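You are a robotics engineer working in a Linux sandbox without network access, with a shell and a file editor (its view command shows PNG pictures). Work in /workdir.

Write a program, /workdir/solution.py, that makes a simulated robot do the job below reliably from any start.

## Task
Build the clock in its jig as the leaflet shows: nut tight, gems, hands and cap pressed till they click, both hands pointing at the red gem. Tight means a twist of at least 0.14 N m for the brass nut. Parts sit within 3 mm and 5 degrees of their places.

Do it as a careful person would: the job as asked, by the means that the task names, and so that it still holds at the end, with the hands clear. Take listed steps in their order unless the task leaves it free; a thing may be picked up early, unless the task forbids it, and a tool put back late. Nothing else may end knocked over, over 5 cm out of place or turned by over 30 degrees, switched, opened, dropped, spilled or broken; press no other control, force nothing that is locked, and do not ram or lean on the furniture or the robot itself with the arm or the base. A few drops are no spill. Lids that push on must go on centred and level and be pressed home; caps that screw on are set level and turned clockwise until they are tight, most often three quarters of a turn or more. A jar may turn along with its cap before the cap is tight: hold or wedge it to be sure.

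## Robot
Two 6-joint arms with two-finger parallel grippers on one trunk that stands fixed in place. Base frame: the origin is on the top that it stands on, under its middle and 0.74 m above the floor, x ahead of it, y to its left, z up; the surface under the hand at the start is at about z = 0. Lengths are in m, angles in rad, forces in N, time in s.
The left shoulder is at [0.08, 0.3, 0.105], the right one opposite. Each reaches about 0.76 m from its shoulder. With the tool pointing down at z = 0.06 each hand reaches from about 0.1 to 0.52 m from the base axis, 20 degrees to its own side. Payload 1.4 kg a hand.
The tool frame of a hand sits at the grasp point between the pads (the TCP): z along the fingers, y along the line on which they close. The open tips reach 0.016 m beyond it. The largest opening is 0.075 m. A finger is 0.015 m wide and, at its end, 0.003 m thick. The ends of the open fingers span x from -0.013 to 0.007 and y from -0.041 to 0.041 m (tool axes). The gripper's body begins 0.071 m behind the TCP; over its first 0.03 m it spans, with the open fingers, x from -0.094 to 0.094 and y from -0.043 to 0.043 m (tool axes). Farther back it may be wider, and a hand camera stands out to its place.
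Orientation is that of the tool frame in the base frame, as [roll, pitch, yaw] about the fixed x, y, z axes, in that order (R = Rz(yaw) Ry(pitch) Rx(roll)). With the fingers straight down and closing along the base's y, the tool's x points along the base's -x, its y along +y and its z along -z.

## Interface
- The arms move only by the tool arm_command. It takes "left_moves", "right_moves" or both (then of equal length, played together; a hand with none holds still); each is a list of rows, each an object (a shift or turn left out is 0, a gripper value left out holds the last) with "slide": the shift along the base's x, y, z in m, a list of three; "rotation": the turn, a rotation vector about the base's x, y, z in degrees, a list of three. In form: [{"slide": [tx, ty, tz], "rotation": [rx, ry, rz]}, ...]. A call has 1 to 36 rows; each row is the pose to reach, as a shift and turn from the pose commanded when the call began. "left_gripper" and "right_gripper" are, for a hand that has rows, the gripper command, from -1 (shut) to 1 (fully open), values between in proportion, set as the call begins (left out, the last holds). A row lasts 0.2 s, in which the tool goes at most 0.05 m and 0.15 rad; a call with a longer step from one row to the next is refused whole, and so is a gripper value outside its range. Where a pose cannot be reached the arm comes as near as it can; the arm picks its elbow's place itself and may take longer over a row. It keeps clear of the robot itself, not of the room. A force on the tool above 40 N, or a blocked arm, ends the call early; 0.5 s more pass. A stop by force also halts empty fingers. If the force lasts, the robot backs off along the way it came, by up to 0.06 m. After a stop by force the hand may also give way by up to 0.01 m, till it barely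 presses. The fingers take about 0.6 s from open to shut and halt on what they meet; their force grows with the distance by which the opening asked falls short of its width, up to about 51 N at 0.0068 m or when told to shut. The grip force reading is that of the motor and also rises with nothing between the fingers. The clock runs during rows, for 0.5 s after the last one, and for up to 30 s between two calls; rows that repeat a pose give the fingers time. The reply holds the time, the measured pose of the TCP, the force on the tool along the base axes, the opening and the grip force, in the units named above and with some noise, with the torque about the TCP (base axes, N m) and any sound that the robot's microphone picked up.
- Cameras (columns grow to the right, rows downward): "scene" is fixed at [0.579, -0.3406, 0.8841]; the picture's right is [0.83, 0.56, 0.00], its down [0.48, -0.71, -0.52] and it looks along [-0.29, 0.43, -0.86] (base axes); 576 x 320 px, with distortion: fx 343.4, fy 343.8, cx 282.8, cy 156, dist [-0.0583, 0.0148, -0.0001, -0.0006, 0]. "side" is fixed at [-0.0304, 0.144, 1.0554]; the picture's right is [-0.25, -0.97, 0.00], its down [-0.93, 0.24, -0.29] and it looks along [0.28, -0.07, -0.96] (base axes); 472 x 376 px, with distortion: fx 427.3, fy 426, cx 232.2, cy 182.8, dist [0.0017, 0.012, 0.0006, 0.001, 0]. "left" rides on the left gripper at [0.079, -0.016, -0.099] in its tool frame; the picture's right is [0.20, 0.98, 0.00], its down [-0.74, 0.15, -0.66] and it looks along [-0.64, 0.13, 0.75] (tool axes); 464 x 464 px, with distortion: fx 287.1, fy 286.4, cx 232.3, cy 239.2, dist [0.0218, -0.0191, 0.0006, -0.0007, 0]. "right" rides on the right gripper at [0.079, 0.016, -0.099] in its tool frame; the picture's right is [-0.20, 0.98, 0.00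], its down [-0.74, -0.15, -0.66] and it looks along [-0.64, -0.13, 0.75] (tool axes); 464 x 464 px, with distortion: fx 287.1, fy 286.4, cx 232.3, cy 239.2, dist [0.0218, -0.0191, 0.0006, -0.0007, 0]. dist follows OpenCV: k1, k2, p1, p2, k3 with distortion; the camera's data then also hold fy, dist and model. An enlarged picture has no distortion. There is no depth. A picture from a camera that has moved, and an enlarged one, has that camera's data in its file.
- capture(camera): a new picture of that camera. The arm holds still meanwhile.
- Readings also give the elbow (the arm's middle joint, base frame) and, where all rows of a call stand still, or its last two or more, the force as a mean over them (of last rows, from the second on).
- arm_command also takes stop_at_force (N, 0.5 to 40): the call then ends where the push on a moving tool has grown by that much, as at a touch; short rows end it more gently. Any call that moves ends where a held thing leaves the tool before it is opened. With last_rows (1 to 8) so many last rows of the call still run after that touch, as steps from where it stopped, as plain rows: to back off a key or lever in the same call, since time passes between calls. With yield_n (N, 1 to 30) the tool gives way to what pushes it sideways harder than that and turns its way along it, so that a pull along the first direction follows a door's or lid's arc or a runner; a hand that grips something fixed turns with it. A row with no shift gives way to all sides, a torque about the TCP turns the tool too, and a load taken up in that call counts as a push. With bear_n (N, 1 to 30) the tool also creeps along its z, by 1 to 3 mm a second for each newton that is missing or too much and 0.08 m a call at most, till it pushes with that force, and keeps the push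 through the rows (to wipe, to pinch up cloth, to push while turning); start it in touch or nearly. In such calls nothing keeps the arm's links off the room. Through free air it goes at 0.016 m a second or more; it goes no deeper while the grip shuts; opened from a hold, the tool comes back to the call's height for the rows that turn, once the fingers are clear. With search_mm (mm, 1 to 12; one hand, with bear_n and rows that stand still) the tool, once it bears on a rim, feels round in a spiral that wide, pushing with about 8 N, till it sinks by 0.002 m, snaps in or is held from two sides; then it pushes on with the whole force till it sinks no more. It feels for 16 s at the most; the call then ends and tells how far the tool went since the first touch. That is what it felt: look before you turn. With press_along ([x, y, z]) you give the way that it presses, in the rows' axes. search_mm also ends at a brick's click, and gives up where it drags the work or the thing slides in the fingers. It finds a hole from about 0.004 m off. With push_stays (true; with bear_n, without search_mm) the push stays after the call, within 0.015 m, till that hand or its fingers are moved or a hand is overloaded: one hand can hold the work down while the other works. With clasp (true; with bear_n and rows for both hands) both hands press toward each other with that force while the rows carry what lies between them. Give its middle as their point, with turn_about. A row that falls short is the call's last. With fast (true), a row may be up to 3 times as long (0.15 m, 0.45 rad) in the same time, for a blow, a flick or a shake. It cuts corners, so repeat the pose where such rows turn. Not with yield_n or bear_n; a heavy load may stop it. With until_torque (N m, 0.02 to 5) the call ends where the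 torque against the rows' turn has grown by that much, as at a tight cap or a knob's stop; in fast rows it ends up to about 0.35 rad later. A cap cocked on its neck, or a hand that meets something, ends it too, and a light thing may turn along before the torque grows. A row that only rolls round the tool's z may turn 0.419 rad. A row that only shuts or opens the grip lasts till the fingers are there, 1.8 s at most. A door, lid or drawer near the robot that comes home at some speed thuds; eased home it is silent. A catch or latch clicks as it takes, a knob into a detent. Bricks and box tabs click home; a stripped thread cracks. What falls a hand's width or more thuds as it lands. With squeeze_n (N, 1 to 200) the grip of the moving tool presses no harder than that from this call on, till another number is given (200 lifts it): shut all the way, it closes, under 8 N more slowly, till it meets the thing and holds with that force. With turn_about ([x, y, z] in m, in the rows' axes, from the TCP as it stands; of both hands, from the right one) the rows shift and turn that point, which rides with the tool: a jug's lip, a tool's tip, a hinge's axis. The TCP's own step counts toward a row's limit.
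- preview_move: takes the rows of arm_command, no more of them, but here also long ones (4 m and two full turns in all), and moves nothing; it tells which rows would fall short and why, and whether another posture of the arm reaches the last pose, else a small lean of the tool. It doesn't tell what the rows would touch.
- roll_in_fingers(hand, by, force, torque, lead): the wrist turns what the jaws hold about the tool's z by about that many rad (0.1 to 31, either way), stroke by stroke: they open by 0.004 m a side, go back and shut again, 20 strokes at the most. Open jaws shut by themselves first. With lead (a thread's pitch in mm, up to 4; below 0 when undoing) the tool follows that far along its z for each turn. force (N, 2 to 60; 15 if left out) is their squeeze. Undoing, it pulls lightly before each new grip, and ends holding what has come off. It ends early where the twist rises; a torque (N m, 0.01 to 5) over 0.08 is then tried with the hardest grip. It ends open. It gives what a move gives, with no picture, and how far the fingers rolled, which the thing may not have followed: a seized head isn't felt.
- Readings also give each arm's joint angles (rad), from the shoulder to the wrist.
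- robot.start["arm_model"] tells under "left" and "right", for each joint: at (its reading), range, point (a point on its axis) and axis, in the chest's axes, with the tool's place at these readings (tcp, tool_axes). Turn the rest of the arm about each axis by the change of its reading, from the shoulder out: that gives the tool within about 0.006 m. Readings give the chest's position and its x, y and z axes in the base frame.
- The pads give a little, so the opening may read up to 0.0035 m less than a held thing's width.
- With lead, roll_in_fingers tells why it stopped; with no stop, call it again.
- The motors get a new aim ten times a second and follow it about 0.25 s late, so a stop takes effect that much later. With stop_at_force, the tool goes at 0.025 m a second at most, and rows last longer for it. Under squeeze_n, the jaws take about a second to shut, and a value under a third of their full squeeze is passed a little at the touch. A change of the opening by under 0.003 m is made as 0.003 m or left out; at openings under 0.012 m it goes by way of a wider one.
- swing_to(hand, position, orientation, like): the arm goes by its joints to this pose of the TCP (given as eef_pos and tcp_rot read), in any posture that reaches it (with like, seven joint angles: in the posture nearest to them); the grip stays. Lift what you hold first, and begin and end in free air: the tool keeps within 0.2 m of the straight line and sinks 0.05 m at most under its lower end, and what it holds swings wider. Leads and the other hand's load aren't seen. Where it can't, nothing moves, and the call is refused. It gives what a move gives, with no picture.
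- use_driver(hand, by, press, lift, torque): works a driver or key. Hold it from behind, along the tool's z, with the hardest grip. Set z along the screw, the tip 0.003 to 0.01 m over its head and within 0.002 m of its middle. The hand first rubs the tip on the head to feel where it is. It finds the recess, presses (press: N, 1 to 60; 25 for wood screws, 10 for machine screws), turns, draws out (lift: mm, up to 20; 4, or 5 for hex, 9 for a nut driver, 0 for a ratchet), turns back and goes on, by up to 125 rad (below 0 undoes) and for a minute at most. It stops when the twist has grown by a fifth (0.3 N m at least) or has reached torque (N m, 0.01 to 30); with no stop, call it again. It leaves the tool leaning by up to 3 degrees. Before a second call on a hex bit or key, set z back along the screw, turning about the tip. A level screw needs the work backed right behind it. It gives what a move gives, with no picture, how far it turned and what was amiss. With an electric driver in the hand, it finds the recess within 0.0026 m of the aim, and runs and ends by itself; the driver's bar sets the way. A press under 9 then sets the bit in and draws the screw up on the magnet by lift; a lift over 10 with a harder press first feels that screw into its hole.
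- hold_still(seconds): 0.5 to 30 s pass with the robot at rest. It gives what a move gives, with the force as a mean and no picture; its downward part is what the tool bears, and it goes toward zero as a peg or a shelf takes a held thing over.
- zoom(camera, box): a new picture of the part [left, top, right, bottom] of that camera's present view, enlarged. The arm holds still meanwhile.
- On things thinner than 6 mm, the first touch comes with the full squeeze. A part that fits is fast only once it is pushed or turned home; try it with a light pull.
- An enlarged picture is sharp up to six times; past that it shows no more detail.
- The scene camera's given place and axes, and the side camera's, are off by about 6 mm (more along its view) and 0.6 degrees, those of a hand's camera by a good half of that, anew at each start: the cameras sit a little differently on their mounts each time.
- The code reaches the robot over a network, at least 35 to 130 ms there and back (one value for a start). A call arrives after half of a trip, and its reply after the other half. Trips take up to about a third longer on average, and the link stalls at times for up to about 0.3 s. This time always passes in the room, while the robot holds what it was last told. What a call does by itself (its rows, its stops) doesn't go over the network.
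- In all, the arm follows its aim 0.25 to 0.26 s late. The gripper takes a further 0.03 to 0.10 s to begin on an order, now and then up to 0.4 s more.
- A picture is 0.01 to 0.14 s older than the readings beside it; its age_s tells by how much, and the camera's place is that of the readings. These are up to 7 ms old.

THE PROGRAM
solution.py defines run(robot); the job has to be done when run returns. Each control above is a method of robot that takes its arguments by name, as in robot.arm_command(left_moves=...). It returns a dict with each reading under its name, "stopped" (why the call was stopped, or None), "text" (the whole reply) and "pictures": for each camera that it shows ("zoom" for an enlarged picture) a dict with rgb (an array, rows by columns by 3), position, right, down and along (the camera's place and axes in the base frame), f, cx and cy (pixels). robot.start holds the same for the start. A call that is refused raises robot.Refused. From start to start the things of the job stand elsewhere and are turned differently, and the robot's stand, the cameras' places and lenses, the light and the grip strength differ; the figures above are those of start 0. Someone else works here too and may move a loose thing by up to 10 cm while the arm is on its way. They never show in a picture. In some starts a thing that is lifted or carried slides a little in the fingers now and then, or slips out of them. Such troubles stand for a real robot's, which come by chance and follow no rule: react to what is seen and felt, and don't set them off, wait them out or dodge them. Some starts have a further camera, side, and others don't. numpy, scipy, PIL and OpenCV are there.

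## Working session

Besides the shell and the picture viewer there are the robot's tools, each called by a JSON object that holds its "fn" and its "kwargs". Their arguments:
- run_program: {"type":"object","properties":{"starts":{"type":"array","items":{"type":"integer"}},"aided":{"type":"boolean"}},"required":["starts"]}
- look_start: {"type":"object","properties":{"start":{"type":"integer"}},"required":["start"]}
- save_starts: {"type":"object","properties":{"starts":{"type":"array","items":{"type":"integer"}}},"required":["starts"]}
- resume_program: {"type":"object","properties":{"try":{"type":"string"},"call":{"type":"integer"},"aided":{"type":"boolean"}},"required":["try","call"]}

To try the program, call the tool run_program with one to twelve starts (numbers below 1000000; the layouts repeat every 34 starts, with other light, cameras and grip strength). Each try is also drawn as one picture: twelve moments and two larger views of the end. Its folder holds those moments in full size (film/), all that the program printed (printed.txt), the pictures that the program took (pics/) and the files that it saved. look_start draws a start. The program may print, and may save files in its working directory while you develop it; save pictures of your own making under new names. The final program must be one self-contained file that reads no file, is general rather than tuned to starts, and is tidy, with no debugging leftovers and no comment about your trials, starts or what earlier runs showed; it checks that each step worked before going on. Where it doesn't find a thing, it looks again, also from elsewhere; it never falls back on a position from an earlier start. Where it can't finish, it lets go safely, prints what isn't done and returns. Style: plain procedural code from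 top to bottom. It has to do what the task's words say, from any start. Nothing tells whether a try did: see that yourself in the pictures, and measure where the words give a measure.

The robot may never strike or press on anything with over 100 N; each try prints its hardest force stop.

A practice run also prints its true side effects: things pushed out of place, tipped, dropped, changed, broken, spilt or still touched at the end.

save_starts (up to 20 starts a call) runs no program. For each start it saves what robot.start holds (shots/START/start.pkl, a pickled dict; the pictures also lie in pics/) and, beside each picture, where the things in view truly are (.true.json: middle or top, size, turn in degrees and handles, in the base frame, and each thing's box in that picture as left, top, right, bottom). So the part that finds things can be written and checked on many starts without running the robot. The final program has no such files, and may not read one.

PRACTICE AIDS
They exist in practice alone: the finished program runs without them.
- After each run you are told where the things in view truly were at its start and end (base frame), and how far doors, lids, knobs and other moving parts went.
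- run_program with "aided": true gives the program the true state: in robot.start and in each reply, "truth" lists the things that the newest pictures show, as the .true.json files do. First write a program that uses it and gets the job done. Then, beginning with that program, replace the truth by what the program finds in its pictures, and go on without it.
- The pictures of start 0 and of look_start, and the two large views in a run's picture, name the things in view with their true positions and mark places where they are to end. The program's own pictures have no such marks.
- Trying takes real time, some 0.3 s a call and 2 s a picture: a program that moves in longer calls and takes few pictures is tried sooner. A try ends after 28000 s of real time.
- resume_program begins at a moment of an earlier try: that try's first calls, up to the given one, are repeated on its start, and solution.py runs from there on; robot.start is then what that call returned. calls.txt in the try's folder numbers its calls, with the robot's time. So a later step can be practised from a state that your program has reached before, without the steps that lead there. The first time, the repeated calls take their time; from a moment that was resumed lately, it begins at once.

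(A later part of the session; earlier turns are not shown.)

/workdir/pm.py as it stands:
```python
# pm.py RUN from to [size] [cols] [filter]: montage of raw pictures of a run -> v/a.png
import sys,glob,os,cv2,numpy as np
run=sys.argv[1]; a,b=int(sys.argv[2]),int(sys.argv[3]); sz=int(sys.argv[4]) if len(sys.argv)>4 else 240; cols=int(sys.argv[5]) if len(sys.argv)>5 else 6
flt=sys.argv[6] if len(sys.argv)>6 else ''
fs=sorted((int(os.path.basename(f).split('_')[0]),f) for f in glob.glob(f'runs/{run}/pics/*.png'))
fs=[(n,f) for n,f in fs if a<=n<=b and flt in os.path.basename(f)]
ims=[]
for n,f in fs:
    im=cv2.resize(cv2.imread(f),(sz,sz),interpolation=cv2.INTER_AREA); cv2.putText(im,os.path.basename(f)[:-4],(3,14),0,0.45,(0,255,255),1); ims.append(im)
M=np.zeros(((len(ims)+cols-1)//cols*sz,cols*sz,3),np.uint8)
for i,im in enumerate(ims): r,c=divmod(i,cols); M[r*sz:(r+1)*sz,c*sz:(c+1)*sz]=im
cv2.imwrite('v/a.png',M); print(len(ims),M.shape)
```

```bash
cd /workdir; cat src/72_install.py
```

```text
# ---------------------------------------------------------------- setting parts in

PUSH, SEARCH, TRIES, OVER_PIN = 28, 6, 8, 0.083
# Ever wider ways over a seat on which a part is rubbed to find its hole, in mm ahead and to the left.
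STROKES = ([], [(4, 0), (-4, 0)], [(4, 2.7), (-4, 2.7), (-4, -2.7), (4, -2.7)])
# The gap between the finger tips for pressing on a part, and the height of its top, in mm.
TOPS = {"rubber washer": (13, 4), "steel washer": (13, 2), "cap": (0, 12), **dict.fromkeys(GEMS, (0, 13.2))}

flaws = []


def move_jig(change):
    for thing in things:
        if thing.fixed:
            thing.T = change @ thing.T


def check_host(hand, host, least=0.2):
    """Takes the place of the base or the dial anew, as this hand's camera sees it from where it is."""
    view, shape = take(hand), SHAPES[host.kind]
    slack = [0.7 * DEG, 0.7 * DEG, 2 * DEG, 4 * MM, 4 * MM, 2.5 * MM]
    found = fit([view], shape, host.T, slack, 4 * MM)
    if found.quality < 0.5 or np.linalg.norm((found.T - host.T)[:3, 3]) > 3 * MM:
        starts = match(view, shape, [shifted(host.T, z * MM * UP) for z in (-4, 0, 4)], grid([0.014, 0.014, 0], 2 * MM), 2 * MM)
        found = max([found] + [fit([view], shape, T, slack, 2.5 * MM, expected=host.T) for _, T in starts[:2]], key=lambda found: found.quality)
    log("host", host.kind, "q", found.quality, dm(difference(found.T, host.T)))
    if found.quality < least:
        raise Trouble(f"the {hand} camera does not show the {host.kind}")
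    if host.fixed:
        move_jig(found.T @ inverse(host.T))
    host.T = found.T


def seat_of(step, height=0.0):
    return step.host.T @ step.spun @ pose(None, UP * height)


def over_seat(held, step, height):
    """The pose of the tool that holds the part this high over its seat."""
    return seat_of(step, height) @ inverse(held.inside)


def offset_from_seat(held, step):
    return placed(inverse(seat_of(step)), (tool(held.hand) @ held.inside)[:3, 3])


def come_onto(held, step):
    """Comes down to just over where the part enters. The joints keep their aim best on a way that goes on downward."""
    for tries in range(5):
        for above in (9, 6, 3) if tries or offset_from_seat(held, step)[2] < step.entry + 7.5 * MM else (6, 3):
            follow(held.hand, [over_seat(held, step, step.entry + above * MM)], 0.004)
        log("onto", offset_from_seat(held, step) / MM)
        if np.hypot(*offset_from_seat(held, step)[:2]) < (1.1 + 0.2 * tries) * MM:
            return


def line_up(held, step):
    """Brings the part over its seat, looking at both before each move."""
    kind = held.thing.kind
    for looks in range(6):
        check_host(held.hand, step.host)
        if check_grip(held) < 0.45 and "hand" in kind:
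            held.direct = False
            raise Trouble(f"the blade of the {kind} does not show between the fingers")
        if kind not in POINTED:
            step.spun = step.spun @ level((0, 0, 0), yaw_of(inverse(seat_of(step)) @ held.thing.T))
        off, askew = offset_from_seat(held, step), np.linalg.norm(difference(held.thing.T, seat_of(step))[:3])
        log("off", off / MM, askew / DEG)
        if np.hypot(*off[:2]) < 3.5 * MM and askew < (3 + 0.3 * looks) * DEG:
            return
        settle(held.hand, over_seat(held, step, step.entry + 10 * MM), 1.8 * MM, 2 * MM)
    raise Trouble(f"the {kind} could not be lined up")


def crooked(held):
    """Whether the gem sits askew between the pads."""
    return abs(held.inside[1, 2]) > np.sin(4 * DEG) or gap_of(held.hand) > width_of(held.thing.kind) - 0.6 * MM


def gauge_depth(held, step):
    """Stands the gem's stem on the dial beside its hole. The height at which it then shows tells how the camera misjudges distance."""
    hand = held.hand
    inward = -7 * MM * unit((seat_of(step) - step.host.T)[:3, 3] * [1, 1, 0])
    settle(hand, shifted(over_seat(held, step, step.entry + 4 * MM), inward), 1.5 * MM, 2 * MM)
    press(hand, 3)
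    check_host(hand, step.host)
    check_grip(held)
    sight = unit(placed(held.inside, waist(held.thing.kind)) - mount(hand)[:3, 3])
    too_high = np.clip(offset_from_seat(held, step)[2] - step.entry, -5 * MM, 5 * MM)
    log("gauge", hand, offset_from_seat(held, step) / MM, reading[hand + "_contact_force"])
    change = sight * too_high / min(tool(hand)[2, :3] @ sight, -0.6)
    held.inside, held.error = shifted(held.inside, -change), held.error + change
    if not crooked(held):
        depth_errors[hand].append(held.error)
    rise(hand, 5 * MM)


def sink_to(held, step, height, force):
    """Lets the part down till it bears. Where it does so too high it is slid to the middle, and then felt in."""
    press(held.hand, force)
    for tries in range(4):
        log("sunk to", offset_from_seat(held, step) / MM, reading[held.hand + "_contact_force"])
        if not still_held(held):
            break
        if offset_from_seat(held, step)[2] < height + 3.5 * MM:
            return
        if tries == 0:
            rub(held, step, [])
        if tries < 3:
            press(held.hand, force, SEARCH if tries == 1 else None)
    raise Trouble(f"the {held.thing.kind} does not go down to its seat")


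def clicked():
    """Whether the part has clicked home and has not popped out again."""
    heard = " ".join(sounds)
    return max(heard.rfind("snap"), heard.rfind("click")) > heard.rfind("pop")


def lower_movement(held, step):
    sink_to(held, step, 0.0, 6)


def thread_on(held, step, height):
    """Lowers a ring over the shaft to this height, step by step, and looks that it hasn't caught on the way."""
    for at in (step.entry - 2 * MM, step.entry - 7 * MM, step.entry - 12 * MM, height):
        follow(held.hand, [over_seat(held, step, at)], 0.004)
        log("ring", offset_from_seat(held, step) / MM)
        if reading[held.hand + "_contact_force"][2] > 3 and np.hypot(*offset_from_seat(held, step)[:2]) > 2.5 * MM:
            raise Trouble(f"the {held.thing.kind} has come down on the tip of the shaft")
    before, clearness = held.inside, check_grip(held)
    log("ring at", offset_from_seat(held, step) / MM, tilt_of(held.thing.T) / DEG)
    caught = np.linalg.norm((held.inside - before)[:3, 3]) > 2.4 * MM or tilt_of(held.thing.T) > 9 * DEG
    if caught or clearness < 0.5 or np.hypot(*offset_from_seat(held, step)[:2]) > 4.5 * MM:
        held.direct = False
        raise Trouble(f"the {held.thing.kind} does not go over the shaft")


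def lower_washer(held, step):
    """From the top of the thread the washer slides down by itself."""
    thread_on(held, step, step.drop)


def lower_nut(held, step):
    thread_on(held, step, 0.014)
    sink_to(held, step, step.drop, 3)


def rub(held, step, stroke):
    """Slides the part along the stroke and to the middle of its seat, under a light push. The arm yields a little before it slides."""
    ahead = unit(-tool(held.hand)[:3, 0] * [1, 1, 0])
    off = (tool(held.hand) @ held.inside - seat_of(step))[:3, 3] * [1, 1, 0]
    if np.linalg.norm(off) > 5 * MM or not still_held(held):
        raise Trouble(f"the {held.thing.kind} has skidded off its seat")
    way, end = [np.eye(4)], -off - (0 if stroke else 1.5 * MM) * unit(off)
    for place in [(x * ahead + y * np.cross(UP, ahead)) * MM - off for x, y in stroke] + [end] * 3:
        way += between(way[-1], pose(None, place), 1.2 * MM, 1)
    command(held.hand, [difference(T, way[0]) for T in way[1:]], bear_n=5, press_along=[0, 0, -1])
    log("rubbed to", offset_from_seat(held, step) / MM, reading[held.hand + "_contact_force"])


def push_home(held, step):
    """After the click some push is kept on, or the hand would pull the part out again as it springs back."""
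    press(held.hand, PUSH)
    log("pressed to", offset_from_seat(held, step) / MM, reading[held.hand + "_contact_force"])
    press(held.hand, 7 if clicked() else 1, rows=5)
    log("relaxed to", offset_from_seat(held, step) / MM, reading[held.hand + "_contact_force"])


def aim(held, step):
    """Turns the pinched clock hand on its shaft. Returns whether its blade is seen to point at the red gem.

    A small error is only halved, since it may be that of this look.
    """
    for _ in range(4):
        check_host(held.hand, step.host)
        clearness = check_grip(held)
        off = yaw_of(inverse(seat_of(step)) @ held.thing.T)
        log("aim", off / DEG, offset_from_seat(held, step) / MM)
        small = abs(off) < 6 * DEG
        if abs(off) > 1.5 * DEG:
            about = seat_of(step) @ level((0, 0, 0), -off / 2 if small else -np.clip(off, -0.9, 0.9)) @ inverse(seat_of(step))
            follow(held.hand, [about @ tool(held.hand)], 0.004)
        if small:
            return clearness > 0.45
    return False


def press_in(held, step):
    """Presses the part till it clicks, rubbing it over its seat while it doesn't. One that is in without a click is left there."""
    hand, entered = held.hand, max(step.entry - 3.5 * MM, 2.9 * MM)
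    press(hand, 5)
    log("touched at", offset_from_seat(held, step) / MM, reading[hand + "_contact_force"])
    for stroke in STROKES:
        if stroke or np.hypot(*offset_from_seat(held, step)[:2]) > 0.9 * MM:
            rub(held, step, stroke)
        if not clicked() and offset_from_seat(held, step)[2] < max(entered, 7.5 * MM * (stroke is STROKES[-1])):
            if "hand" in held.thing.kind and not aim(held, step):
                break
            push_home(held, step)
        if clicked():
            return
    check_host(hand, step.host)
    check_grip(held)
    log("no click at", offset_from_seat(held, step) / MM)
    on_pin = step.entry > 0.01 and offset_from_seat(held, step)[2] < entered
    if np.linalg.norm(offset_from_seat(held, step) / ([3 * MM, 3 * MM, 1] if on_pin else [1.7 * MM, 1.7 * MM, 5 * MM])) > 1:
        rise(hand, 5 * MM)
        if not clicked():
            raise Trouble(f"the {held.thing.kind} does not find its way in")
        press(hand, 1)


def press_on_top(held, step, force):
    """Pushes the part down with the finger tips, which straddle the shaft where that stands out."""
    hand, (gap, top) = held.hand, TOPS[held.thing.kind]
    R = tool(hand)[:3, :3]
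    lowest = [np.clip(-60 * R[2, 0], -5, 5) * MM, 0, 0.016]
    set_gap(hand, gap * MM)
    for height, allowed in ((0.018, 2 * MM), (0.008, 0.8 * MM)):
        settle(hand, pose(R, seat_of(step, top * MM + height)[:3, 3] - R @ lowest), allowed, 2 * MM)
    press(hand, force)
    log("pressed on top", placed(inverse(seat_of(step)), placed(tool(hand), lowest)) / MM, reading[hand + "_contact_force"])
    press(hand, 1, rows=5)
    rise(hand, 0.03)
    set_gap(hand, open_gap(held.thing.kind))


def lie_on_seat(held, step):
    """Looks how the part lies, in the frame of its seat. None where it isn't about on the seat."""
    hand, kind = held.hand, held.thing.kind
    check_host(hand, step.host)
    view = close_up(hand, seat_of(step)[:3, 3], span_of(kind)[1] + 0.02)
    starts = [seat_of(step, height) for height in (0, 4 * MM)]
    if "hand" in kind:
        turned = [seat_of(step, height * MM) @ level((0, 0, 0), yaw * DEG) for height in (0, 4, 8) for yaw in range(0, 360, 8)]
        starts += [T for _, T in trace(view, kind, turned, 1.6 * MM)[:4]]
    fits = [fit_small(view, kind, T, [5 * DEG] * 3 + [2 * MM, 2 * MM, 3 * MM], 2 * MM) for T in starts]
    found = max(fits, key=lambda found: found.quality - 30 * np.linalg.norm((found.T - seat_of(step))[:2, 3]))
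    lies = inverse(seat_of(step)) @ found.T
    log("lies", kind, lies, found.quality, found.score)
    return lies if found.quality > 0.45 and np.hypot(*lies[:2, 3]) < 4 * MM else None


def lies_home(held, step):
    lies = lie_on_seat(held, step)
    return lies is not None and abs(lies[2, 3]) < 5.5 * MM and tilt_of(lies) < 9 * DEG


def movement_is_in(held, step):
    """Looks from where the hand is, and in doubt from higher up on either side."""
    return lies_home(held, step) or any(look_from_above(held.hand, seat_of(step)[:3, 3], aside * DEG) and lies_home(held, step) for aside in (40, -40))


def washer_is_down(held, step):
    """One that has jammed aslant on the thread is levelled and pushed down by the upright fingers of the left hand."""
    above = seat_of(step, 0.06)[:3, 3]
    for heading, force in ((0, 3), (75, 6)):
        if lies_home(held, step):
            return True
        held.hand = "left"
        reach_for("left", pose(hand_turn(bearing_of("left", above) + heading * DEG), above))
        check_host("left", step.host)
        press_on_top(held, step, force)
    return lies_home(held, step)


def nut_is_on(held, step):
    """Feels for the nut on the thread with the upright fingers of the left hand."""
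    held.hand = "left"
    come_over_nut()
    follow("left", [over_nut(0, 3 * MM)], 0.008)
    settle("left", over_nut(0, 3 * MM), 2 * MM, 2 * MM)
    set_gap("left", 0.0, 10)
    there = still_held(held)
    log("nut felt", gap_of("left") / MM)
    set_gap("left", NUT_GAP)
    rise("left", 0.032)
    return there


def has_clicked(held, step):
    for _ in range(2):
        if not clicked() and lies_home(held, step):
            press_on_top(held, step, PUSH)
    log("placed", lies_home(held, step))
    return clicked()


def take_on_shaft(held, step, lies):
    """Pinches a clock hand that lies loose on its shaft, high on its hub so that the tips stay clear of what is under it."""
    hand, kind = held.hand, held.thing.kind
    turned = level((0, 0, 0), np.clip(yaw_of(lies), -0.6, 0.6))
    grip = seat_of(step, (1.3 - held.pick.higher) * MM) @ turned @ inverse(held.pick.inside)
    set_gap(hand, open_gap(kind))
    settle(hand, shifted(grip, 0.012 * UP), 1.5 * MM, 3 * MM)
    settle(hand, grip, 1 * MM, 0.8 * MM)
    log("on shaft", dm(difference(tool(hand), grip)))
    held.inside = inverse(tool(hand)) @ seat_of(step) @ level((0, 0, 0), yaw_of(lies))
    return shut_on(hand, kind, 0.0)


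def points_at_twelve(held, step):
    """A clock hand that has not clicked yet is taken again, aimed and pressed. After the click it no longer turns."""
    hand, kind = held.hand, held.thing.kind
    for tries in range(5):
        set_gap(hand, 0.05)
        lies = lie_on_seat(held, step)
        if clicked() or tries == 4:
            break
        there = take_on_shaft(held, step, np.eye(4) if lies is None else lies)
        if there and aim(held, step):
            push_home(held, step)
        set_gap(hand, open_gap(kind))
        rise(hand, 0.03)
        if not there and lies is None:
            break
    if clicked() and lies is not None and abs(yaw_of(lies)) > 5 * DEG:
        flaws.append(f"aiming the {kind} at the red gem")
    return clicked()


def check_home(held, step):
    """Checks a part that has been let go, and notes it as built in. Where the check itself is upset, the hand backs off and begins it again."""
    for _ in range(3):
        try:
            if not step.is_home(held, step):
                break
            held.thing.T, held.thing.fixed = step.host.T @ step.seat, True
            things[:] = all_but(held.thing) + [held.thing]
            return True
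        except Trouble as trouble:
            print(f"{held.thing.kind}: {trouble}")
            log("TROUBLE", "checking", trouble)
            set_gap(held.hand, open_gap(held.thing.kind))
            rise(held.hand, 0.03)
    return False


def set_in(held, step, missed):
    """Takes the part to its seat, lets go and checks it. One that slips out over the seat may have dropped into it."""
    hand, thing = held.hand, held.thing
    way = way_to_set(hand, thing.kind, held.inside, step, room_around(all_but(thing)), 0.01)
    if way is None:
        held.direct = False
        raise Trouble(f"the {thing.kind} cannot reach its seat as it is held")
    step.seat, step.spun = way.seat, way.spun
    sounds.clear()
    reach_for(hand, shifted(way.T, (step.entry + 0.010 + sag(held)) * UP))
    if sag(held):
        check_grip(held)
        settle(hand, shifted(way.T, (step.entry + 0.010) * UP), 4 * MM, 4 * MM)
    try:
        line_up(held, step)
        if thing.kind in GEMS and (len(depth_errors[hand]) < 3 or missed or crooked(held)):
            gauge_depth(held, step)
            line_up(held, step)
        come_onto(held, step)
        step.lower(held, step)
    except Trouble as trouble:
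        log("TROUBLE in set_in", trouble, still_held(held))
        if still_held(held) and not clicked():
            raise
    let_go(held, max(OVER_PIN - placed(tool(hand), 0.016 * UP)[2], 0.0))
    thing.T = step.host.T @ step.seat
    if not check_home(held, step):
        if thing.kind not in GEMS or not inspect(hand, thing):
            look_for_fallen(thing)
        raise Trouble(f"the {thing.kind} is not home")


def install(kind, step):
    """Sets a part of this kind in a free seat of the step, and tries again where that fails."""
    held = None
    for attempt in range(TRIES):
        try:
            if attempt:
                recover(keep=attempt % 2 == 1)
            if kind == "nut" and held and not loose(kind) and check_home(held, step):  # it has dropped onto the thread
                return
            held = holding["left"] or holding["right"] or fetch(kind, step)
            return set_in(held, step, attempt > 0)
        except Trouble as trouble:
            print(f"{kind}: {trouble}")
            log("TROUBLE", kind, trouble)
    raise Trouble(f"the {kind} could not be set in")
```

```bash
cd /workdir; ls runs/062_start222/pics | sed 's/_.*//' | sort -n | uniq | tail -1; ls runs/062_start219/pics | sed 's/_.*//' | sort -n | uniq | tail -1;  ls runs/062_start217/pics | sed 's/_.*//' | sort -n | uniq | tail -1; N=$(ls runs/062_start222/pics | sed 's/_.*//' | sort -n | uniq | tail -1); python3 pm.py 062_start222 $((N-76)) $N 300 6
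```

```text
1140
2513
1899
23 (1200, 1800, 3)
```

View /workdir/v/a.png

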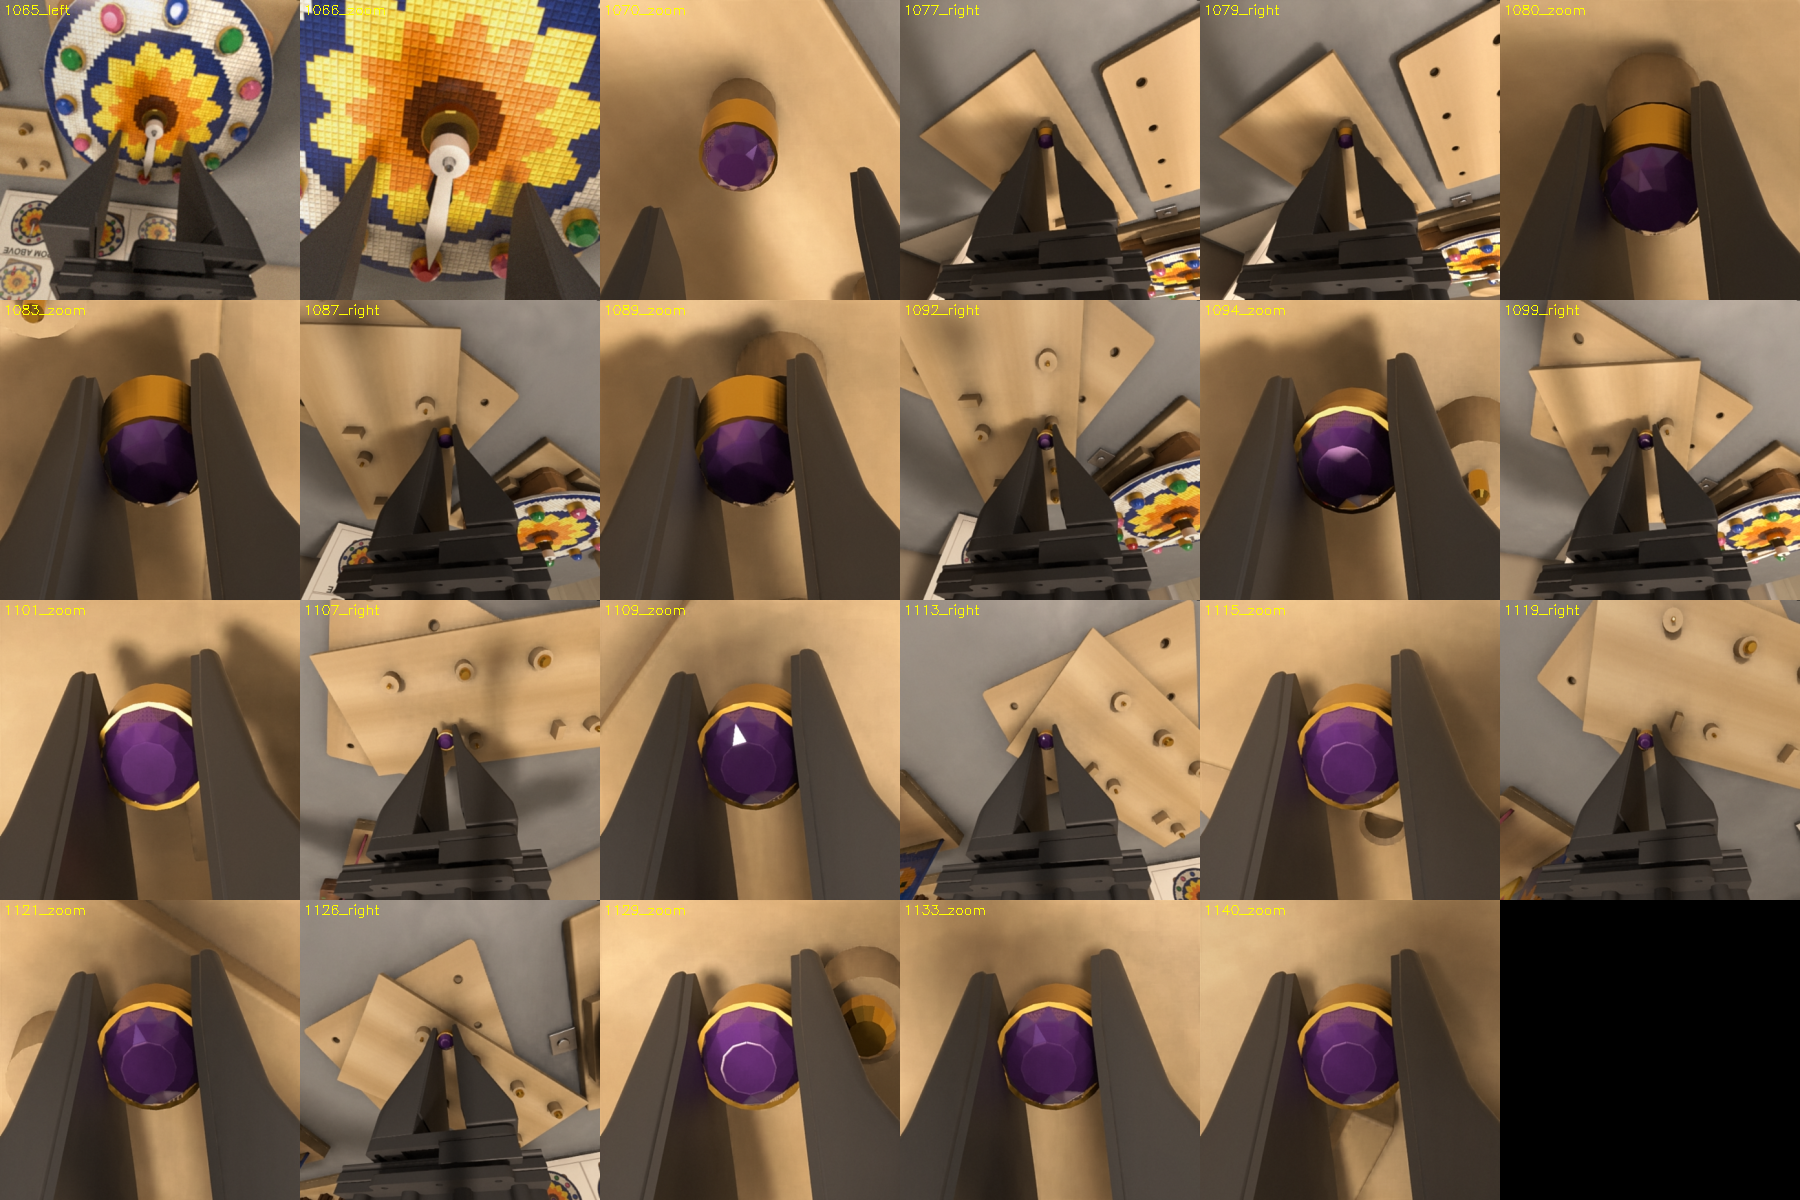

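```bash
cd /workdir; cat src/30_vision.py | sed -n 1,301p; cat z32.py; cat vis.py | head -40
```

```text
# ---------------------------------------------------------------- pictures

# Hue and its spread in degrees; saturation where it starts, is full, and ends; brightness from and to (the table's is 1).
COLOURS = {
    "red": (358, 18, 0.30, 0.60, 2, 0.15, 9), "pink": (345, 25, 0.12, 0.32, 0.8, 0.25, 9),
    "blue": (228, 32, 0.12, 0.42, 2, 0.12, 9), "green": (120, 52, 0.15, 0.42, 2, 0.1, 9),
    "purple": (295, 40, 0.12, 0.38, 2, 0.12, 9), "jewel": (230, 146, 0.12, 0.40, 2, 0.12, 9), "label": (108, 16, 0.30, 0.55, 2, 0.35, 9),
    "rubber": (5, 11, 0.45, 0.70, 2, 0.3, 9), "brass": (40, 14, 0.22, 0.82, 2, 0.15, 9),
    "steel": (0, 999, -1, 0, 0.27, 0.3, 9), "black": (0, 999, -1, 0, 0.4, 0, 0.55), "white": (0, 999, -1, 0, 0.22, 0.85, 9),
    "pine": (35, 10, 0.18, 0.32, 0.55, 0.4, 9), "oak": (29, 8, 0.40, 0.56, 0.78, 0.25, 9),
    "navy": (228, 25, 0.15, 0.40, 2, 0.1, 1.3), "yellow": (56, 14, 0.22, 0.50, 2, 0.4, 9),
    "orange": (29, 13, 0.30, 0.58, 2, 0.6, 9), "brown": (20, 13, 0.30, 0.55, 2, 0.1, 1.0),
}

mount_given = {}
mount_error = {hand: np.zeros(6) for hand in HANDS}
table_colour = {}


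def camera_pose(picture):
    axes = np.array([picture["right"], picture["down"], picture["along"]], float).T
    return pose(Rotation.from_matrix(axes).as_matrix(), picture["position"])


def mount(hand):
    return nudged(np.eye(4), mount_error[hand]) @ mount_given[hand]


def view_of(hand, picture):
    view = Record(camera=hand, raw=picture["rgb"].astype(np.float32), q=motor_angles(hand, read_pose[hand]),
                  K=np.array([[picture["f"], 0, picture["cx"]], [0, picture.get("fy", picture["f"]), picture["cy"]], [0, 0, 1]]),
                  dist=np.array(picture.get("dist", np.zeros(5)), float), gripper=gripper_shape(reading[hand + "_finger_gap"]))
    return refreshed(view)


def refreshed(view):
    """Applies what is known by now of the arm, the camera's mount and its colour cast."""
    view.rgb = view.raw / table_colour.get(view.camera, np.float32(130))
    view.tool = pose_at(view.camera, view.q)
    view.T = view.tool @ mount(view.camera)
    view.eye = view.T[:3, 3]
    return view


def project(view, points):
    local = (np.asarray(points, float) - view.eye) @ view.T[:3, :3]
    flat = local[..., :2] / np.maximum(local[..., 2:], 1e-3)
    x, y = flat[..., 0], flat[..., 1]
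    k1, k2, p1, p2 = view.dist[:4]
    r2 = np.minimum(x * x + y * y, 2.0)
    grow = 1 + k1 * r2 + k2 * r2 * r2
    bent = np.stack([x * grow + 2 * p1 * x * y + p2 * (r2 + 2 * x * x), y * grow + 2 * p2 * x * y + p1 * (r2 + 2 * y * y)], -1)
    return bent * view.K.diagonal()[:2] + view.K[:2, 2]


def on_plane(view, pixels, z):
    flat = cv2.undistortPoints(np.asarray(pixels, float).reshape(-1, 1, 2), view.K, view.dist).reshape(-1, 2)
    rays = np.c_[flat, np.ones(len(flat))] @ view.T[:3, :3].T
    return view.eye + rays * ((z - view.eye[2]) / np.minimum(rays[:, 2:], -1e-3))


def pixel_size(view, point):
    return max((point - view.eye) @ view.T[:3, 2], 0.02) / view.K[0, 0]


def sample(view, pixels):
    pixels = pixels.astype(np.float32)
    return cv2.remap(view.rgb, pixels[..., 0], pixels[..., 1], cv2.INTER_LINEAR, borderMode=cv2.BORDER_REPLICATE)


def standing_out(tone, window):
    """From 0 to 1: how far each pixel rises over its surroundings in the window."""
    tone = tone.astype(np.float32)
    return np.clip((tone - cv2.morphologyEx(tone, cv2.MORPH_OPEN, np.ones(window, np.uint8)) - 0.08) / 0.25, 0, 1)


def likeness(rgb, colour, window=(1, 99)):
    """From 0 to 1: how well each pixel has this colour. Pale and black also have to stand out within the window."""
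    if colour == "pale":
        return standing_out(np.log(rgb.min(-1) + 0.05), window)
    hue, spread, faint, full, vivid, dark, bright = COLOURS[colour]
    h, s, v = np.moveaxis(cv2.cvtColor(np.ascontiguousarray(rgb, np.float32), cv2.COLOR_RGB2HSV), -1, 0)
    v = np.log(np.maximum(v, 0.01))
    margins = [(spread - np.abs((h - hue + 180) % 360 - 180)) / 6, (s - faint) / (full - faint) - 0.5, (vivid - s) / 0.12,
               (v - float(np.log(dark + 0.002))) / 0.5, (float(np.log(bright)) - v) / 0.5]
    return np.clip(np.min(margins, axis=0) + 0.5, 0, 1) * (standing_out(-v, window) if colour == "black" else 1)


def contrast(rgb, colour):
    """From 0 to 1: how much paler, or else darker, each pixel is than those right round it. Soft shadows don't count."""
    tone = np.log(rgb.min(-1) + 0.05) if colour == "pale" else -np.log(rgb.max(-1) + 0.05)
    return np.clip(0.5 + (tone - cv2.GaussianBlur(tone, (0, 0), 4)) / 0.15, 0, 1)


def blocked(eye, points, solids, margin=0.0, reach=1.0):
    """Which of the lines of sight from the eye to the points meet one of the solids."""
    hit = np.zeros(len(points), bool)
    for piece in solids:
        if piece.planes is not None:
            rate = (points - eye) @ piece.planes[:, :3].T + 1e-15
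            crossing = (margin - piece.planes[:, 3] - piece.planes[:, :3] @ eye) / rate
            hit |= np.where(rate < 0, crossing, 0).max(1) < np.minimum(np.where(rate > 0, crossing, 9).min(1), reach)
    return hit


def in_sight(view, points, margin=0.7 * MM):
    pixels = project(view, points)
    seen = np.all((pixels > 2) & (pixels < np.array(view.rgb.shape[1::-1]) - 3), axis=1)
    if view.gripper:
        back = inverse(view.tool)
        seen[seen] = ~blocked(placed(back, view.eye), placed(back, points[seen]), view.gripper, margin)
    return seen


# ---------------------------------------------------------------- fitting a shape to a picture

def outline_of(view, shape, T, count=300):
    """Points on the edges of the shape that face the camera, with their outward normals in the picture and colours."""
    eye = placed(inverse(T), view.eye)
    loops = []
    for piece in shape:
        corners = piece.points
        if piece.planes is not None:
            corners = corners[cv2.convexHull(project(view, placed(T, corners)).astype(np.float32), clockwise=True, returnPoints=False)[:, 0]]
        elif eye[2] < corners[0, 2]:
            continue
        corners = np.r_[corners, corners[:1]]
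        loops.append((piece, corners, np.r_[0, np.cumsum(np.linalg.norm(np.diff(corners, axis=0), axis=1))]))
    spacing = max(sum(way[-1] for _, _, way in loops) / count, 1.5 * pixel_size(view, T[:3, 3]))
    points, normals, colours = [], [], []
    for piece, corners, way in loops:
        at = np.arange(min(spacing, way[-1]) / 2, way[-1], spacing)
        here, ahead = (np.stack([np.interp(s, way, c) for c in corners.T], 1) for s in (at, at + 0.01 * MM))
        others = [other for other in shape if other is not piece]
        free = ~blocked(eye, here, others, -0.1 * MM)
        if piece.colour:
            free &= ~blocked(eye, here, [other for other in others if other.colour == piece.colour and piece.planes is not None], 0.1 * MM, 9)
        along = unit(project(view, placed(T, ahead[free])) - project(view, placed(T, here[free])))
        points.append(placed(T, here[free]))
        normals.append(along[:, ::-1] * [-1, 1])
        colours += [piece.colour or ""] * free.sum()
    return np.concatenate(points), np.concatenate(normals), np.array(colours)


def grid(reach, step):
    """Shifts within reach along each axis."""
    axes = [np.arange(-np.floor(r / step + 0.01), np.floor(r / step + 0.01) + 1) * step for r in reach]
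    return np.stack(np.meshgrid(*axes), -1).reshape(-1, 3)


def open_pixels(view):
    """1 where the picture shows something other than the gripper."""
    mask = np.ones(view.rgb.shape[:2], np.uint8)
    for piece in view.gripper:
        cv2.fillConvexPoly(mask, cv2.convexHull(project(view, placed(view.tool, piece.points)).round().astype(np.int32)), 0)
    return cv2.erode(mask, np.ones((5, 5), np.uint8))


def match(view, shape, starts, shifts, step, count=120, rate=likeness):
    """Tries each start with each shift. For each start: how well the colours fill the outline, and the best pose."""
    width = max(0.7 * step / pixel_size(view, starts[0][:3, 3]), 1.0)
    visible = open_pixels(view).astype(np.float32)
    maps = {colour: cv2.GaussianBlur(rate(view.rgb, colour), (0, 0), 0.5 * width) for colour in {piece.colour for piece in shape} - {None}}
    found = []
    for T in starts:
        points, normals, colours = outline_of(view, shape, T, count)
        total, seen = 0.0, 0.0
        for colour in set(colours) - {""}:
            pixels = project(view, points[colours == colour] + shifts[:, None]).astype(np.float32)
            across = (normals[colours == colour] * width).astype(np.float32)
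            inner, outer, shown = (cv2.remap(image, at, None, cv2.INTER_LINEAR) for image, at in
                                   ((maps[colour], pixels - across), (maps[colour], pixels + across), (visible, pixels)))
            total, seen = total + np.sum((inner - outer) * shown, axis=1), seen + shown.sum(1)
        score = total / np.maximum(seen, 0.6 * np.sum(colours != "") + 1e-9)
        found.append((score.max(), shifted(T, shifts[score.argmax()])))
    return sorted(found, key=lambda entry: -entry[0])


def seek_edges(view, pixels, normals, colours, reach):
    """How far along each normal the picture's edge lies, within reach, and from 0 to 1 how clear it is."""
    step = max(reach / 8, 0.5)
    half, side = max(int(round(0.9 / step)), 1), 6
    offsets = np.arange(-int(reach / step) - 1 - side, int(reach / step) + 2 + side) * step
    lines = pixels[:, None] + normals[:, None] * offsets[:, None]
    rgb = np.mean([sample(view, lines + k * step * normals[:, None, ::-1] * [-1, 1]) for k in (-1, 0, 1)], axis=0)
    tone = np.log(rgb + 0.12)
    tone -= 0.6 * tone.mean(-1, keepdims=True)
    score = np.linalg.norm(np.roll(tone, half, 1) - np.roll(tone, -half, 1), axis=-1)[:, side:-side]
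    weight = np.full(score.shape, 0.7)
    for colour in set(colours) - {""}:
        like = likeness(rgb[colours == colour], colour)
        fall = np.mean([np.roll(like, k, 1) - np.roll(like, -k, 1) for k in range(half, side + 1)], axis=0)[:, side:-side]
        weight[colours == colour] = np.clip(0.15 + 1.7 * fall, 0.02, 1)
    offsets, rows = offsets[side:-side], np.arange(len(score))
    peaks = (score[:, 1:-1] >= score[:, :-2]) & (score[:, 1:-1] >= score[:, 2:])
    strength = (score / (score + 0.08) * weight)[:, 1:-1] * peaks
    best = np.argmax(strength * np.exp(-0.7 * (offsets[1:-1] / reach) ** 2), axis=1)
    before, peak, after = (score[rows, best + i] for i in range(3))
    fraction = np.clip(0.5 * (after - before) / (2 * peak - before - after + 1e-9), -0.5, 0.5)
    return offsets[best + 1] + fraction * step, np.clip(1.6 * strength[rows, best], 0, 1)


def fit(views, shape, start, slack, reach, axes=np.eye(3), count=300, expected=None, size_doubt=0.0):
    """Moves the shape from start till its edges lie on those in the views.

    slack: how far (rad and m, about and along the axes) it may lie from the expected pose, or else from start.
    reach: how far edges are sought at first. The result's quality runs from 0 to 1.
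    """
    prior = np.eye(8)  # the last two unknowns are how much blur swells all outlines, and how much larger the thing looks than it is
    prior[:6, :6] = np.kron(np.eye(2), axes.T) / np.asarray(slack)[:, None]
    T = start
    for scale in (1, 1, 0.6, 0.4, 0.25, 0.15, 0.1, 0.1):
        rows, misses, weights, spans = [], [], [], []
        for view in views:
            points, normals, colours = outline_of(view, shape, T, count)
            seen = in_sight(view, points)
            if seen.sum() < 8:
                continue
            points, normals, colours = points[seen], normals[seen], colours[seen]
            pixels = project(view, points)
            size = pixel_size(view, T[:3, 3])
            span = max(scale * reach / size, 1.5, 0.6 * MM / size)
            miss, clear = seek_edges(view, pixels, normals, colours, span)
            slope = np.stack([np.sum((project(view, points + 1e-5 * e) - pixels) * normals, 1) for e in np.eye(3)], 1) / 1e-5
            noise = max(0.7, 0.12 * MM / size)
            arms = points - T[:3, 3]
            swell = np.full(len(slope), max(0.2, 0.1 * MM / size))
            rows.append(np.c_[np.cross(arms, slope), slope, swell, size_doubt * np.sum(arms * slope, axis=1)] / noise)
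            misses.append(miss / noise)
            weights.append(clear)
            spans.append(np.full(len(miss), span / noise))
        if not rows:
            return Record(T=start, quality=0.0, knowledge=np.zeros((6, 6)))
        rows, misses, weights, spans = (np.concatenate(part) for part in (rows, misses, weights, spans))
        move, pull = np.zeros(8), prior.T @ prior @ np.r_[difference(start if expected is None else expected, T), 0, 0]
        for _ in range(4):
            trust = weights / (1 + ((misses - rows @ move) / (0.35 * spans)) ** 2)
            knowledge = rows.T @ (rows * trust[:, None])
            move = np.linalg.solve(knowledge + prior.T @ prior, rows.T @ (trust * misses) + pull)
        T = nudged(T, move)
    return Record(T=T, quality=float(np.mean(trust)), knowledge=knowledge[:6, :6])


# ---------------------------------------------------------------- calibration

fixes = []


def find_fingers(views):
    """Sets the camera's place on its hand by where the finger tips show."""
    shifts = []
    for view in views:
        tips, T, bare = view.gripper[:2], view.tool, Record(**{**vars(view), "gripper": []})
        start = match(bare, tips, [T], grid([0.010, 0.010, 0.020], 2 * MM) @ view.T[:3, :3].T, 2 * MM)[0][1]
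        found = fit([bare], tips, start, [1e-4] * 3 + [0.01] * 3, 2.5 * MM)
        if found.quality > 0.45:
            shifts.append((inverse(found.T) @ T)[:3, 3])
    if not shifts:
        raise Trouble(f"the {views[0].camera} camera does not show the fingers")
    mount_error[views[0].camera][3:] += np.median(shifts, axis=0)


def add_fix(view, thing, found):
    """Keeps where a view showed a thing that lies level at a known height."""
    spread = [0.2 * DEG] * 3 + [1 * MM + 0.003 * np.linalg.norm(found.T[:3, 3] - view.eye)] * 3
    covariance = 6 * np.linalg.inv(found.knowledge + np.eye(6)) + np.diag(spread) ** 2
    fixes.append(Record(hand=view.camera, q=view.q, thing=thing,
                        seen=inverse(view.T) @ found.T, weight=np.linalg.inv(np.linalg.cholesky(covariance))))


def calibrate():
    """Finds the errors of the arms and the tilts of their cameras with which all fixes agree, and where the things then lie."""
    seen = list({id(fix.thing): fix.thing for fix in fixes}.values())
    index = {id(thing): 30 + 3 * i for i, thing in enumerate(seen)}
    likely = np.tile(np.r_[[2.5 * DEG] * 6, [0.8 * DEG] * 2, 0.1 * DEG, [4 * MM] * 3, [0.3 * DEG] * 3], 2)

    def place(x, thing):
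        i = index[id(thing)]
        return level([x[i], x[i + 1], thing.T[2, 3]], x[i + 2])

    def misses(x):
        errors = {hand: x[15 * i:15 * i + 15] for i, hand in enumerate(HANDS)}
        feet = {hand: foot_of(hand, errors[hand][:12]) for hand in HANDS}
        mounts = {hand: pose(turn(errors[hand][12:]), mount_error[hand][3:]) @ mount_given[hand] for hand in HANDS}
        shown = np.array([feet[fix.hand] @ forward(fix.q + errors[fix.hand][:6]) @ mounts[fix.hand] @ fix.seen for fix in fixes])
        meant = np.array([place(x, fix.thing) for fix in fixes])
        apart = np.c_[turn_of(shown[:, :3, :3] @ meant[:, :3, :3].transpose(0, 2, 1)), (shown - meant)[:, :3, 3]]
        return np.concatenate([x[:30] / likely] + [fix.weight @ d for fix, d in zip(fixes, apart)])

    if not fixes:
        return
    x = np.concatenate([np.r_[arm_error[hand], mount_error[hand][:3]] for hand in HANDS] + [[*thing.T[:2, 3], yaw_of(thing.T)] for thing in seen])
    for loss in ("soft_l1", "cauchy"):
        x = least_squares(misses, x, loss=loss, f_scale=2.0, x_scale=0.01, max_nfev=15, ftol=1e-4).x
    for i, hand in enumerate(HANDS):
        arm_error[hand], mount_error[hand][:3] = x[15 * i:15 * i + 12], x[15 * i + 12:15 * i + 15]
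    for thing in seen:
        thing.T = place(x, thing)
    return misses(x)[30:].reshape(-1, 6)
from raw import *
import raw
raw.start_of=lambda run: pickle.load(open(sorted(glob.glob('/workdir/shots/*/start.pkl'))[0],'rb'))
run='060_start201'; sweep(run)
T0=level((.337,.181,.04),0); S=SHAPES['dial']; tiles=[]
for a,b in ((425,426),(427,428)):
    v=raw_view(run,a,.025)
    st=match(v,S,[level((.337,.181,.04+dz),y*DEG) for dz in(-.012,-.006,0,.006,.012) for y in (-4,0,4)],grid([.04,.04,0],2*MM),2*MM)
    f=max((fit([v],S,T,[4*DEG]*3+[.01]*3,4*MM) for _,T in st[:4]),key=lambda f:f.quality); print('dial',f.quality,where(f.T))
    seat=f.T@level((GEM_RING,0,.004)); z=raw_view(run,b,.025,'left')
    for kind,plain in (('red gem',False),('gem',False),('gem',True)):
      for h in (0,4):
        g=fit_small(z,kind,seat@pose(None,UP*h*MM),[5*DEG]*3+[2*MM,2*MM,3*MM],2*MM,plain=plain); print(b,kind,plain,h,where(inverse(seat)@g.T),round(g.quality,2),round(g.score,2))
    tiles.append(z.raw[:,:,::-1].astype(np.uint8))
cv2.imwrite('v/b.png',np.hstack(tiles))
# offline helpers: from vis import *
import glob,pickle,sys,time
exec(''.join(open(f).read() for f in sorted(glob.glob('/workdir/src/*.py'))))
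from mont import mont
np.set_printoptions(precision=2,suppress=True,linewidth=170)
def begin(start):
    take_readings(start)
    for h in HANDS:
        if h in start['pictures']:
            mount_given[h]=inverse(read_pose[h])@camera_pose(start['pictures'][h]); f=view_of(h,start['pictures'][h]); lenses[h]=Record(K=f.K,dist=f.dist,size=np.array(f.rgb.shape[1::-1]))
def draw(view,items,scale=1,crop=None,flip=True):
    im=cv2.resize(view.raw[:,:,::-1].astype(np.uint8),None,fx=scale,fy=scale,interpolation=cv2.INTER_CUBIC); allp=[]
    for shape,T in items:
        P,N,C=outline_of(view,shape,T,600); P=P[in_sight(view,P)]
        uv=(project(view,P)+.5)*scale-.5; allp.append(uv)
        for u in uv: cv2.circle(im,tuple(np.round(u*16).astype(int)),8,(0,255,0),-1,cv2.LINE_AA,4)
    if crop and allp and len(np.concatenate(allp)):
        a=np.concatenate(allp); c=(a.min(0)+a.max(0))/2; r=int(np.ptp(a,axis=0).max()/2*1.25+8)
        im=cv2.resize(cv2.getRectSubPix(im,(2*r,2*r),tuple(map(float,c))),(crop,crop),interpolation=cv2.INTER_AREA)
    return im[::-1,::-1].copy() if flip else im
def text(im,s):
    cv2.putText(im,str(s),(3,13),0,.45,(0,0,0),3); cv2.putText(im,str(s),(3,13),0,.45,(0,255,255),1); return im
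NAME={}
def log(*a): pass
def dm(d): return 'r%s s%s'%(np.round(d[:3]/DEG,1).tolist(),np.round(d[3:]/MM,1).tolist())
def where(T): return '(%.1f %.1f %.1f y%.1f t%.1f)'%(*T[:3,3]/MM,yaw_of(T)/DEG,tilt_of(T)/DEG)
from replay import Replay
def state(run,n=None):
    """loads the last checkpoint at or before call n; returns the Replay"""
    R=Replay(run); begin(R.start); fs=sorted((int(f.split('_')[-1][:-4]),f) for f in glob.glob(R.dir+'/state_*.pkl'))
    fs=[f for k,f in fs if n is None or k<=n]
    if fs:
        for k,v in pickle.load(open(fs[-1],'rb')).items():
            g=globals().get(k,{})
            if isinstance(g,list): g[:]=v
            else: g.update(v)
    return R
def view_at(R,n):
    for c in R.calls[max(n-12,0):n]:
        if isinstance(c[2],dict): take_readings(c[2])
```

```bash
cd /workdir; python3 - <<'E'
import glob,os
fs=sorted((int(os.path.basename(f).split('_')[0]),os.path.basename(f)[:-4].split('_')[1][0]) for f in glob.glob('runs/062_start219/pics/*.png'))
print(' '.join(f'{n}{k}' for n,k in fs if n>1080)[:2500])
E
grep -l "BOARD came" runs/*/printed.txt runs/*/log.txt 2>/dev/null | head -20
```

```text
1083z 1086l 1087z 1090l 1091z 1136l 1141z 1142l 1188z 1192z 1197z 1200z 1206z 1210l 1211z 1221l 1223l 1225l 1227l 1234z 1235l 1242z 1244l 1245z 1255z 1256l 1258z 1259l 1266z 1269l 1270z 1287l 1288z 1294l 1295z 1299z 1304l 1306l 1307z 1310l 1311z 1313l 1315z 1320z 1328z 1329l 1336z 1338l 1339z 1350l 1351z 1357l 1358z 1361z 1362l 1368z 1373l 1375l 1377l 1379l 1381l 1383l 1385l 1387l 1389l 1391l 1393l 1395l 1397l 1399l 1401l 1403l 1405l 1407l 1409l 1411l 1414l 1416l 1420z 1421l 1423l 1425z 1426l 1428l 1430z 1431l 1433l 1435l 1437l 1439l 1441l 1443l 1445l 1447l 1449l 1451l 1453l 1456l 1458l 1460l 1462l 1464z 1465l 1467l 1469z 1470l 1472l 1474l 1476l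 1478l 1480l 1482l 1485l 1487l 1489l 1491l 1493l 1496l 1498l 1500l 1502l 1504z 1505l 1507l 1513z 1514z 1518l 1520z 1521l 1523l 1525l 1527l 1529l 1531l 1533l 1536l 1538l 1540l 1542l 1544l 1546l 1548l 1550l 1552l 1556z 1557z 1561l 1563l 1565l 1567l 1569l 1571l 1574z 1575z 1577l 1579l 1581l 1583l 1585l 1587l 1590l 1592l 1596z 1597z 1599l 1602z 1603z 1605l 1607l 1609l 1611l 1613l 1617z 1618z 1620l 1622l 1624l 1626l 1628l 1630l 1632l 1634l 1636l 1638l 1641l 1643l 1645l 1647l 1650l 1652l 1654l 1656l 1658l 1660l 1662l 1664l 1666l 1668l 1670l 1672l 1675l 1677l 1679l 1681l 1683l 1685l 1687l 1689l 1693r 1695r 1701l 1706r 1711z 1712l 1714l 1716l 1718l 1720l 1722l 1724l 1726l 1728l 1730l 1732l 1734l 1736l 1738l 1740l 1742l 1744l 1746l 1748l 1750l 1752l 1754l 1758l 1760l 1762l 1764l 1766l 1768l 1770l 1772l 1776r 1780l 1784r 1789l 1794r 1796z 1797r 1801l 1803l 1806l 1808l 1810l 1812l 1814l 1816l 1818l 1820l 1822l 1824l 1826l 1828l 1830l 1832l 1834l 1836l 1838l 1840l 1842l 1845l 1847l 1849l 1851l 1853l 1855l 1857l 1859l 1863r 1867l 1869l 1874r 1879l 1882l 1886r 1888r 1892l 1894l 1897r 1900l 1903r 1906l 1908l 1911r 1915l 1917l 1919l 1921l 1923l 1926l 1928l 1931l 1933l 1935l 1937l 1939l 1941l 1943l 1945l 1947l 1949z 1950l 1957z 1958z 1962l 1964l 1966l 1968l 1970l 1972l 1974l 1976l 1978l 1980l 1982l 1984l 1986l 1988l 1991l 1993l 1996z 1997z 1999l 2001l 2003l 2005l 2007l 2011z 2012z 2014l 2016l 2018l 2020l 2022l 2024l 2026l 2028l 2030l 2032l 2034l 2036l 2038l 2040l 2042l 2044l 2046l 2048l 2050l 2053z 2054l 2061z 2062z 2066l 2069z 2070l 2073l 2075z 2076l 2083z 2084z 2088l 2091z 2092l 2094z 2095l 2097l 2099l 2101l 2103l 2106z 2107z 2109l 2111l 2113l 2115l 2117l 2119l 2121l 2123l 2125l 2127l 2129l 2132z 2133l 2135z 2136z 2138l 2140z 2141l 2143z 2144l 2148z 2149l 2151l 2155z 2156r 2160l 2164z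 2165r 2167r 2171l 2173l 2175l 2177l 2179l 2181
```

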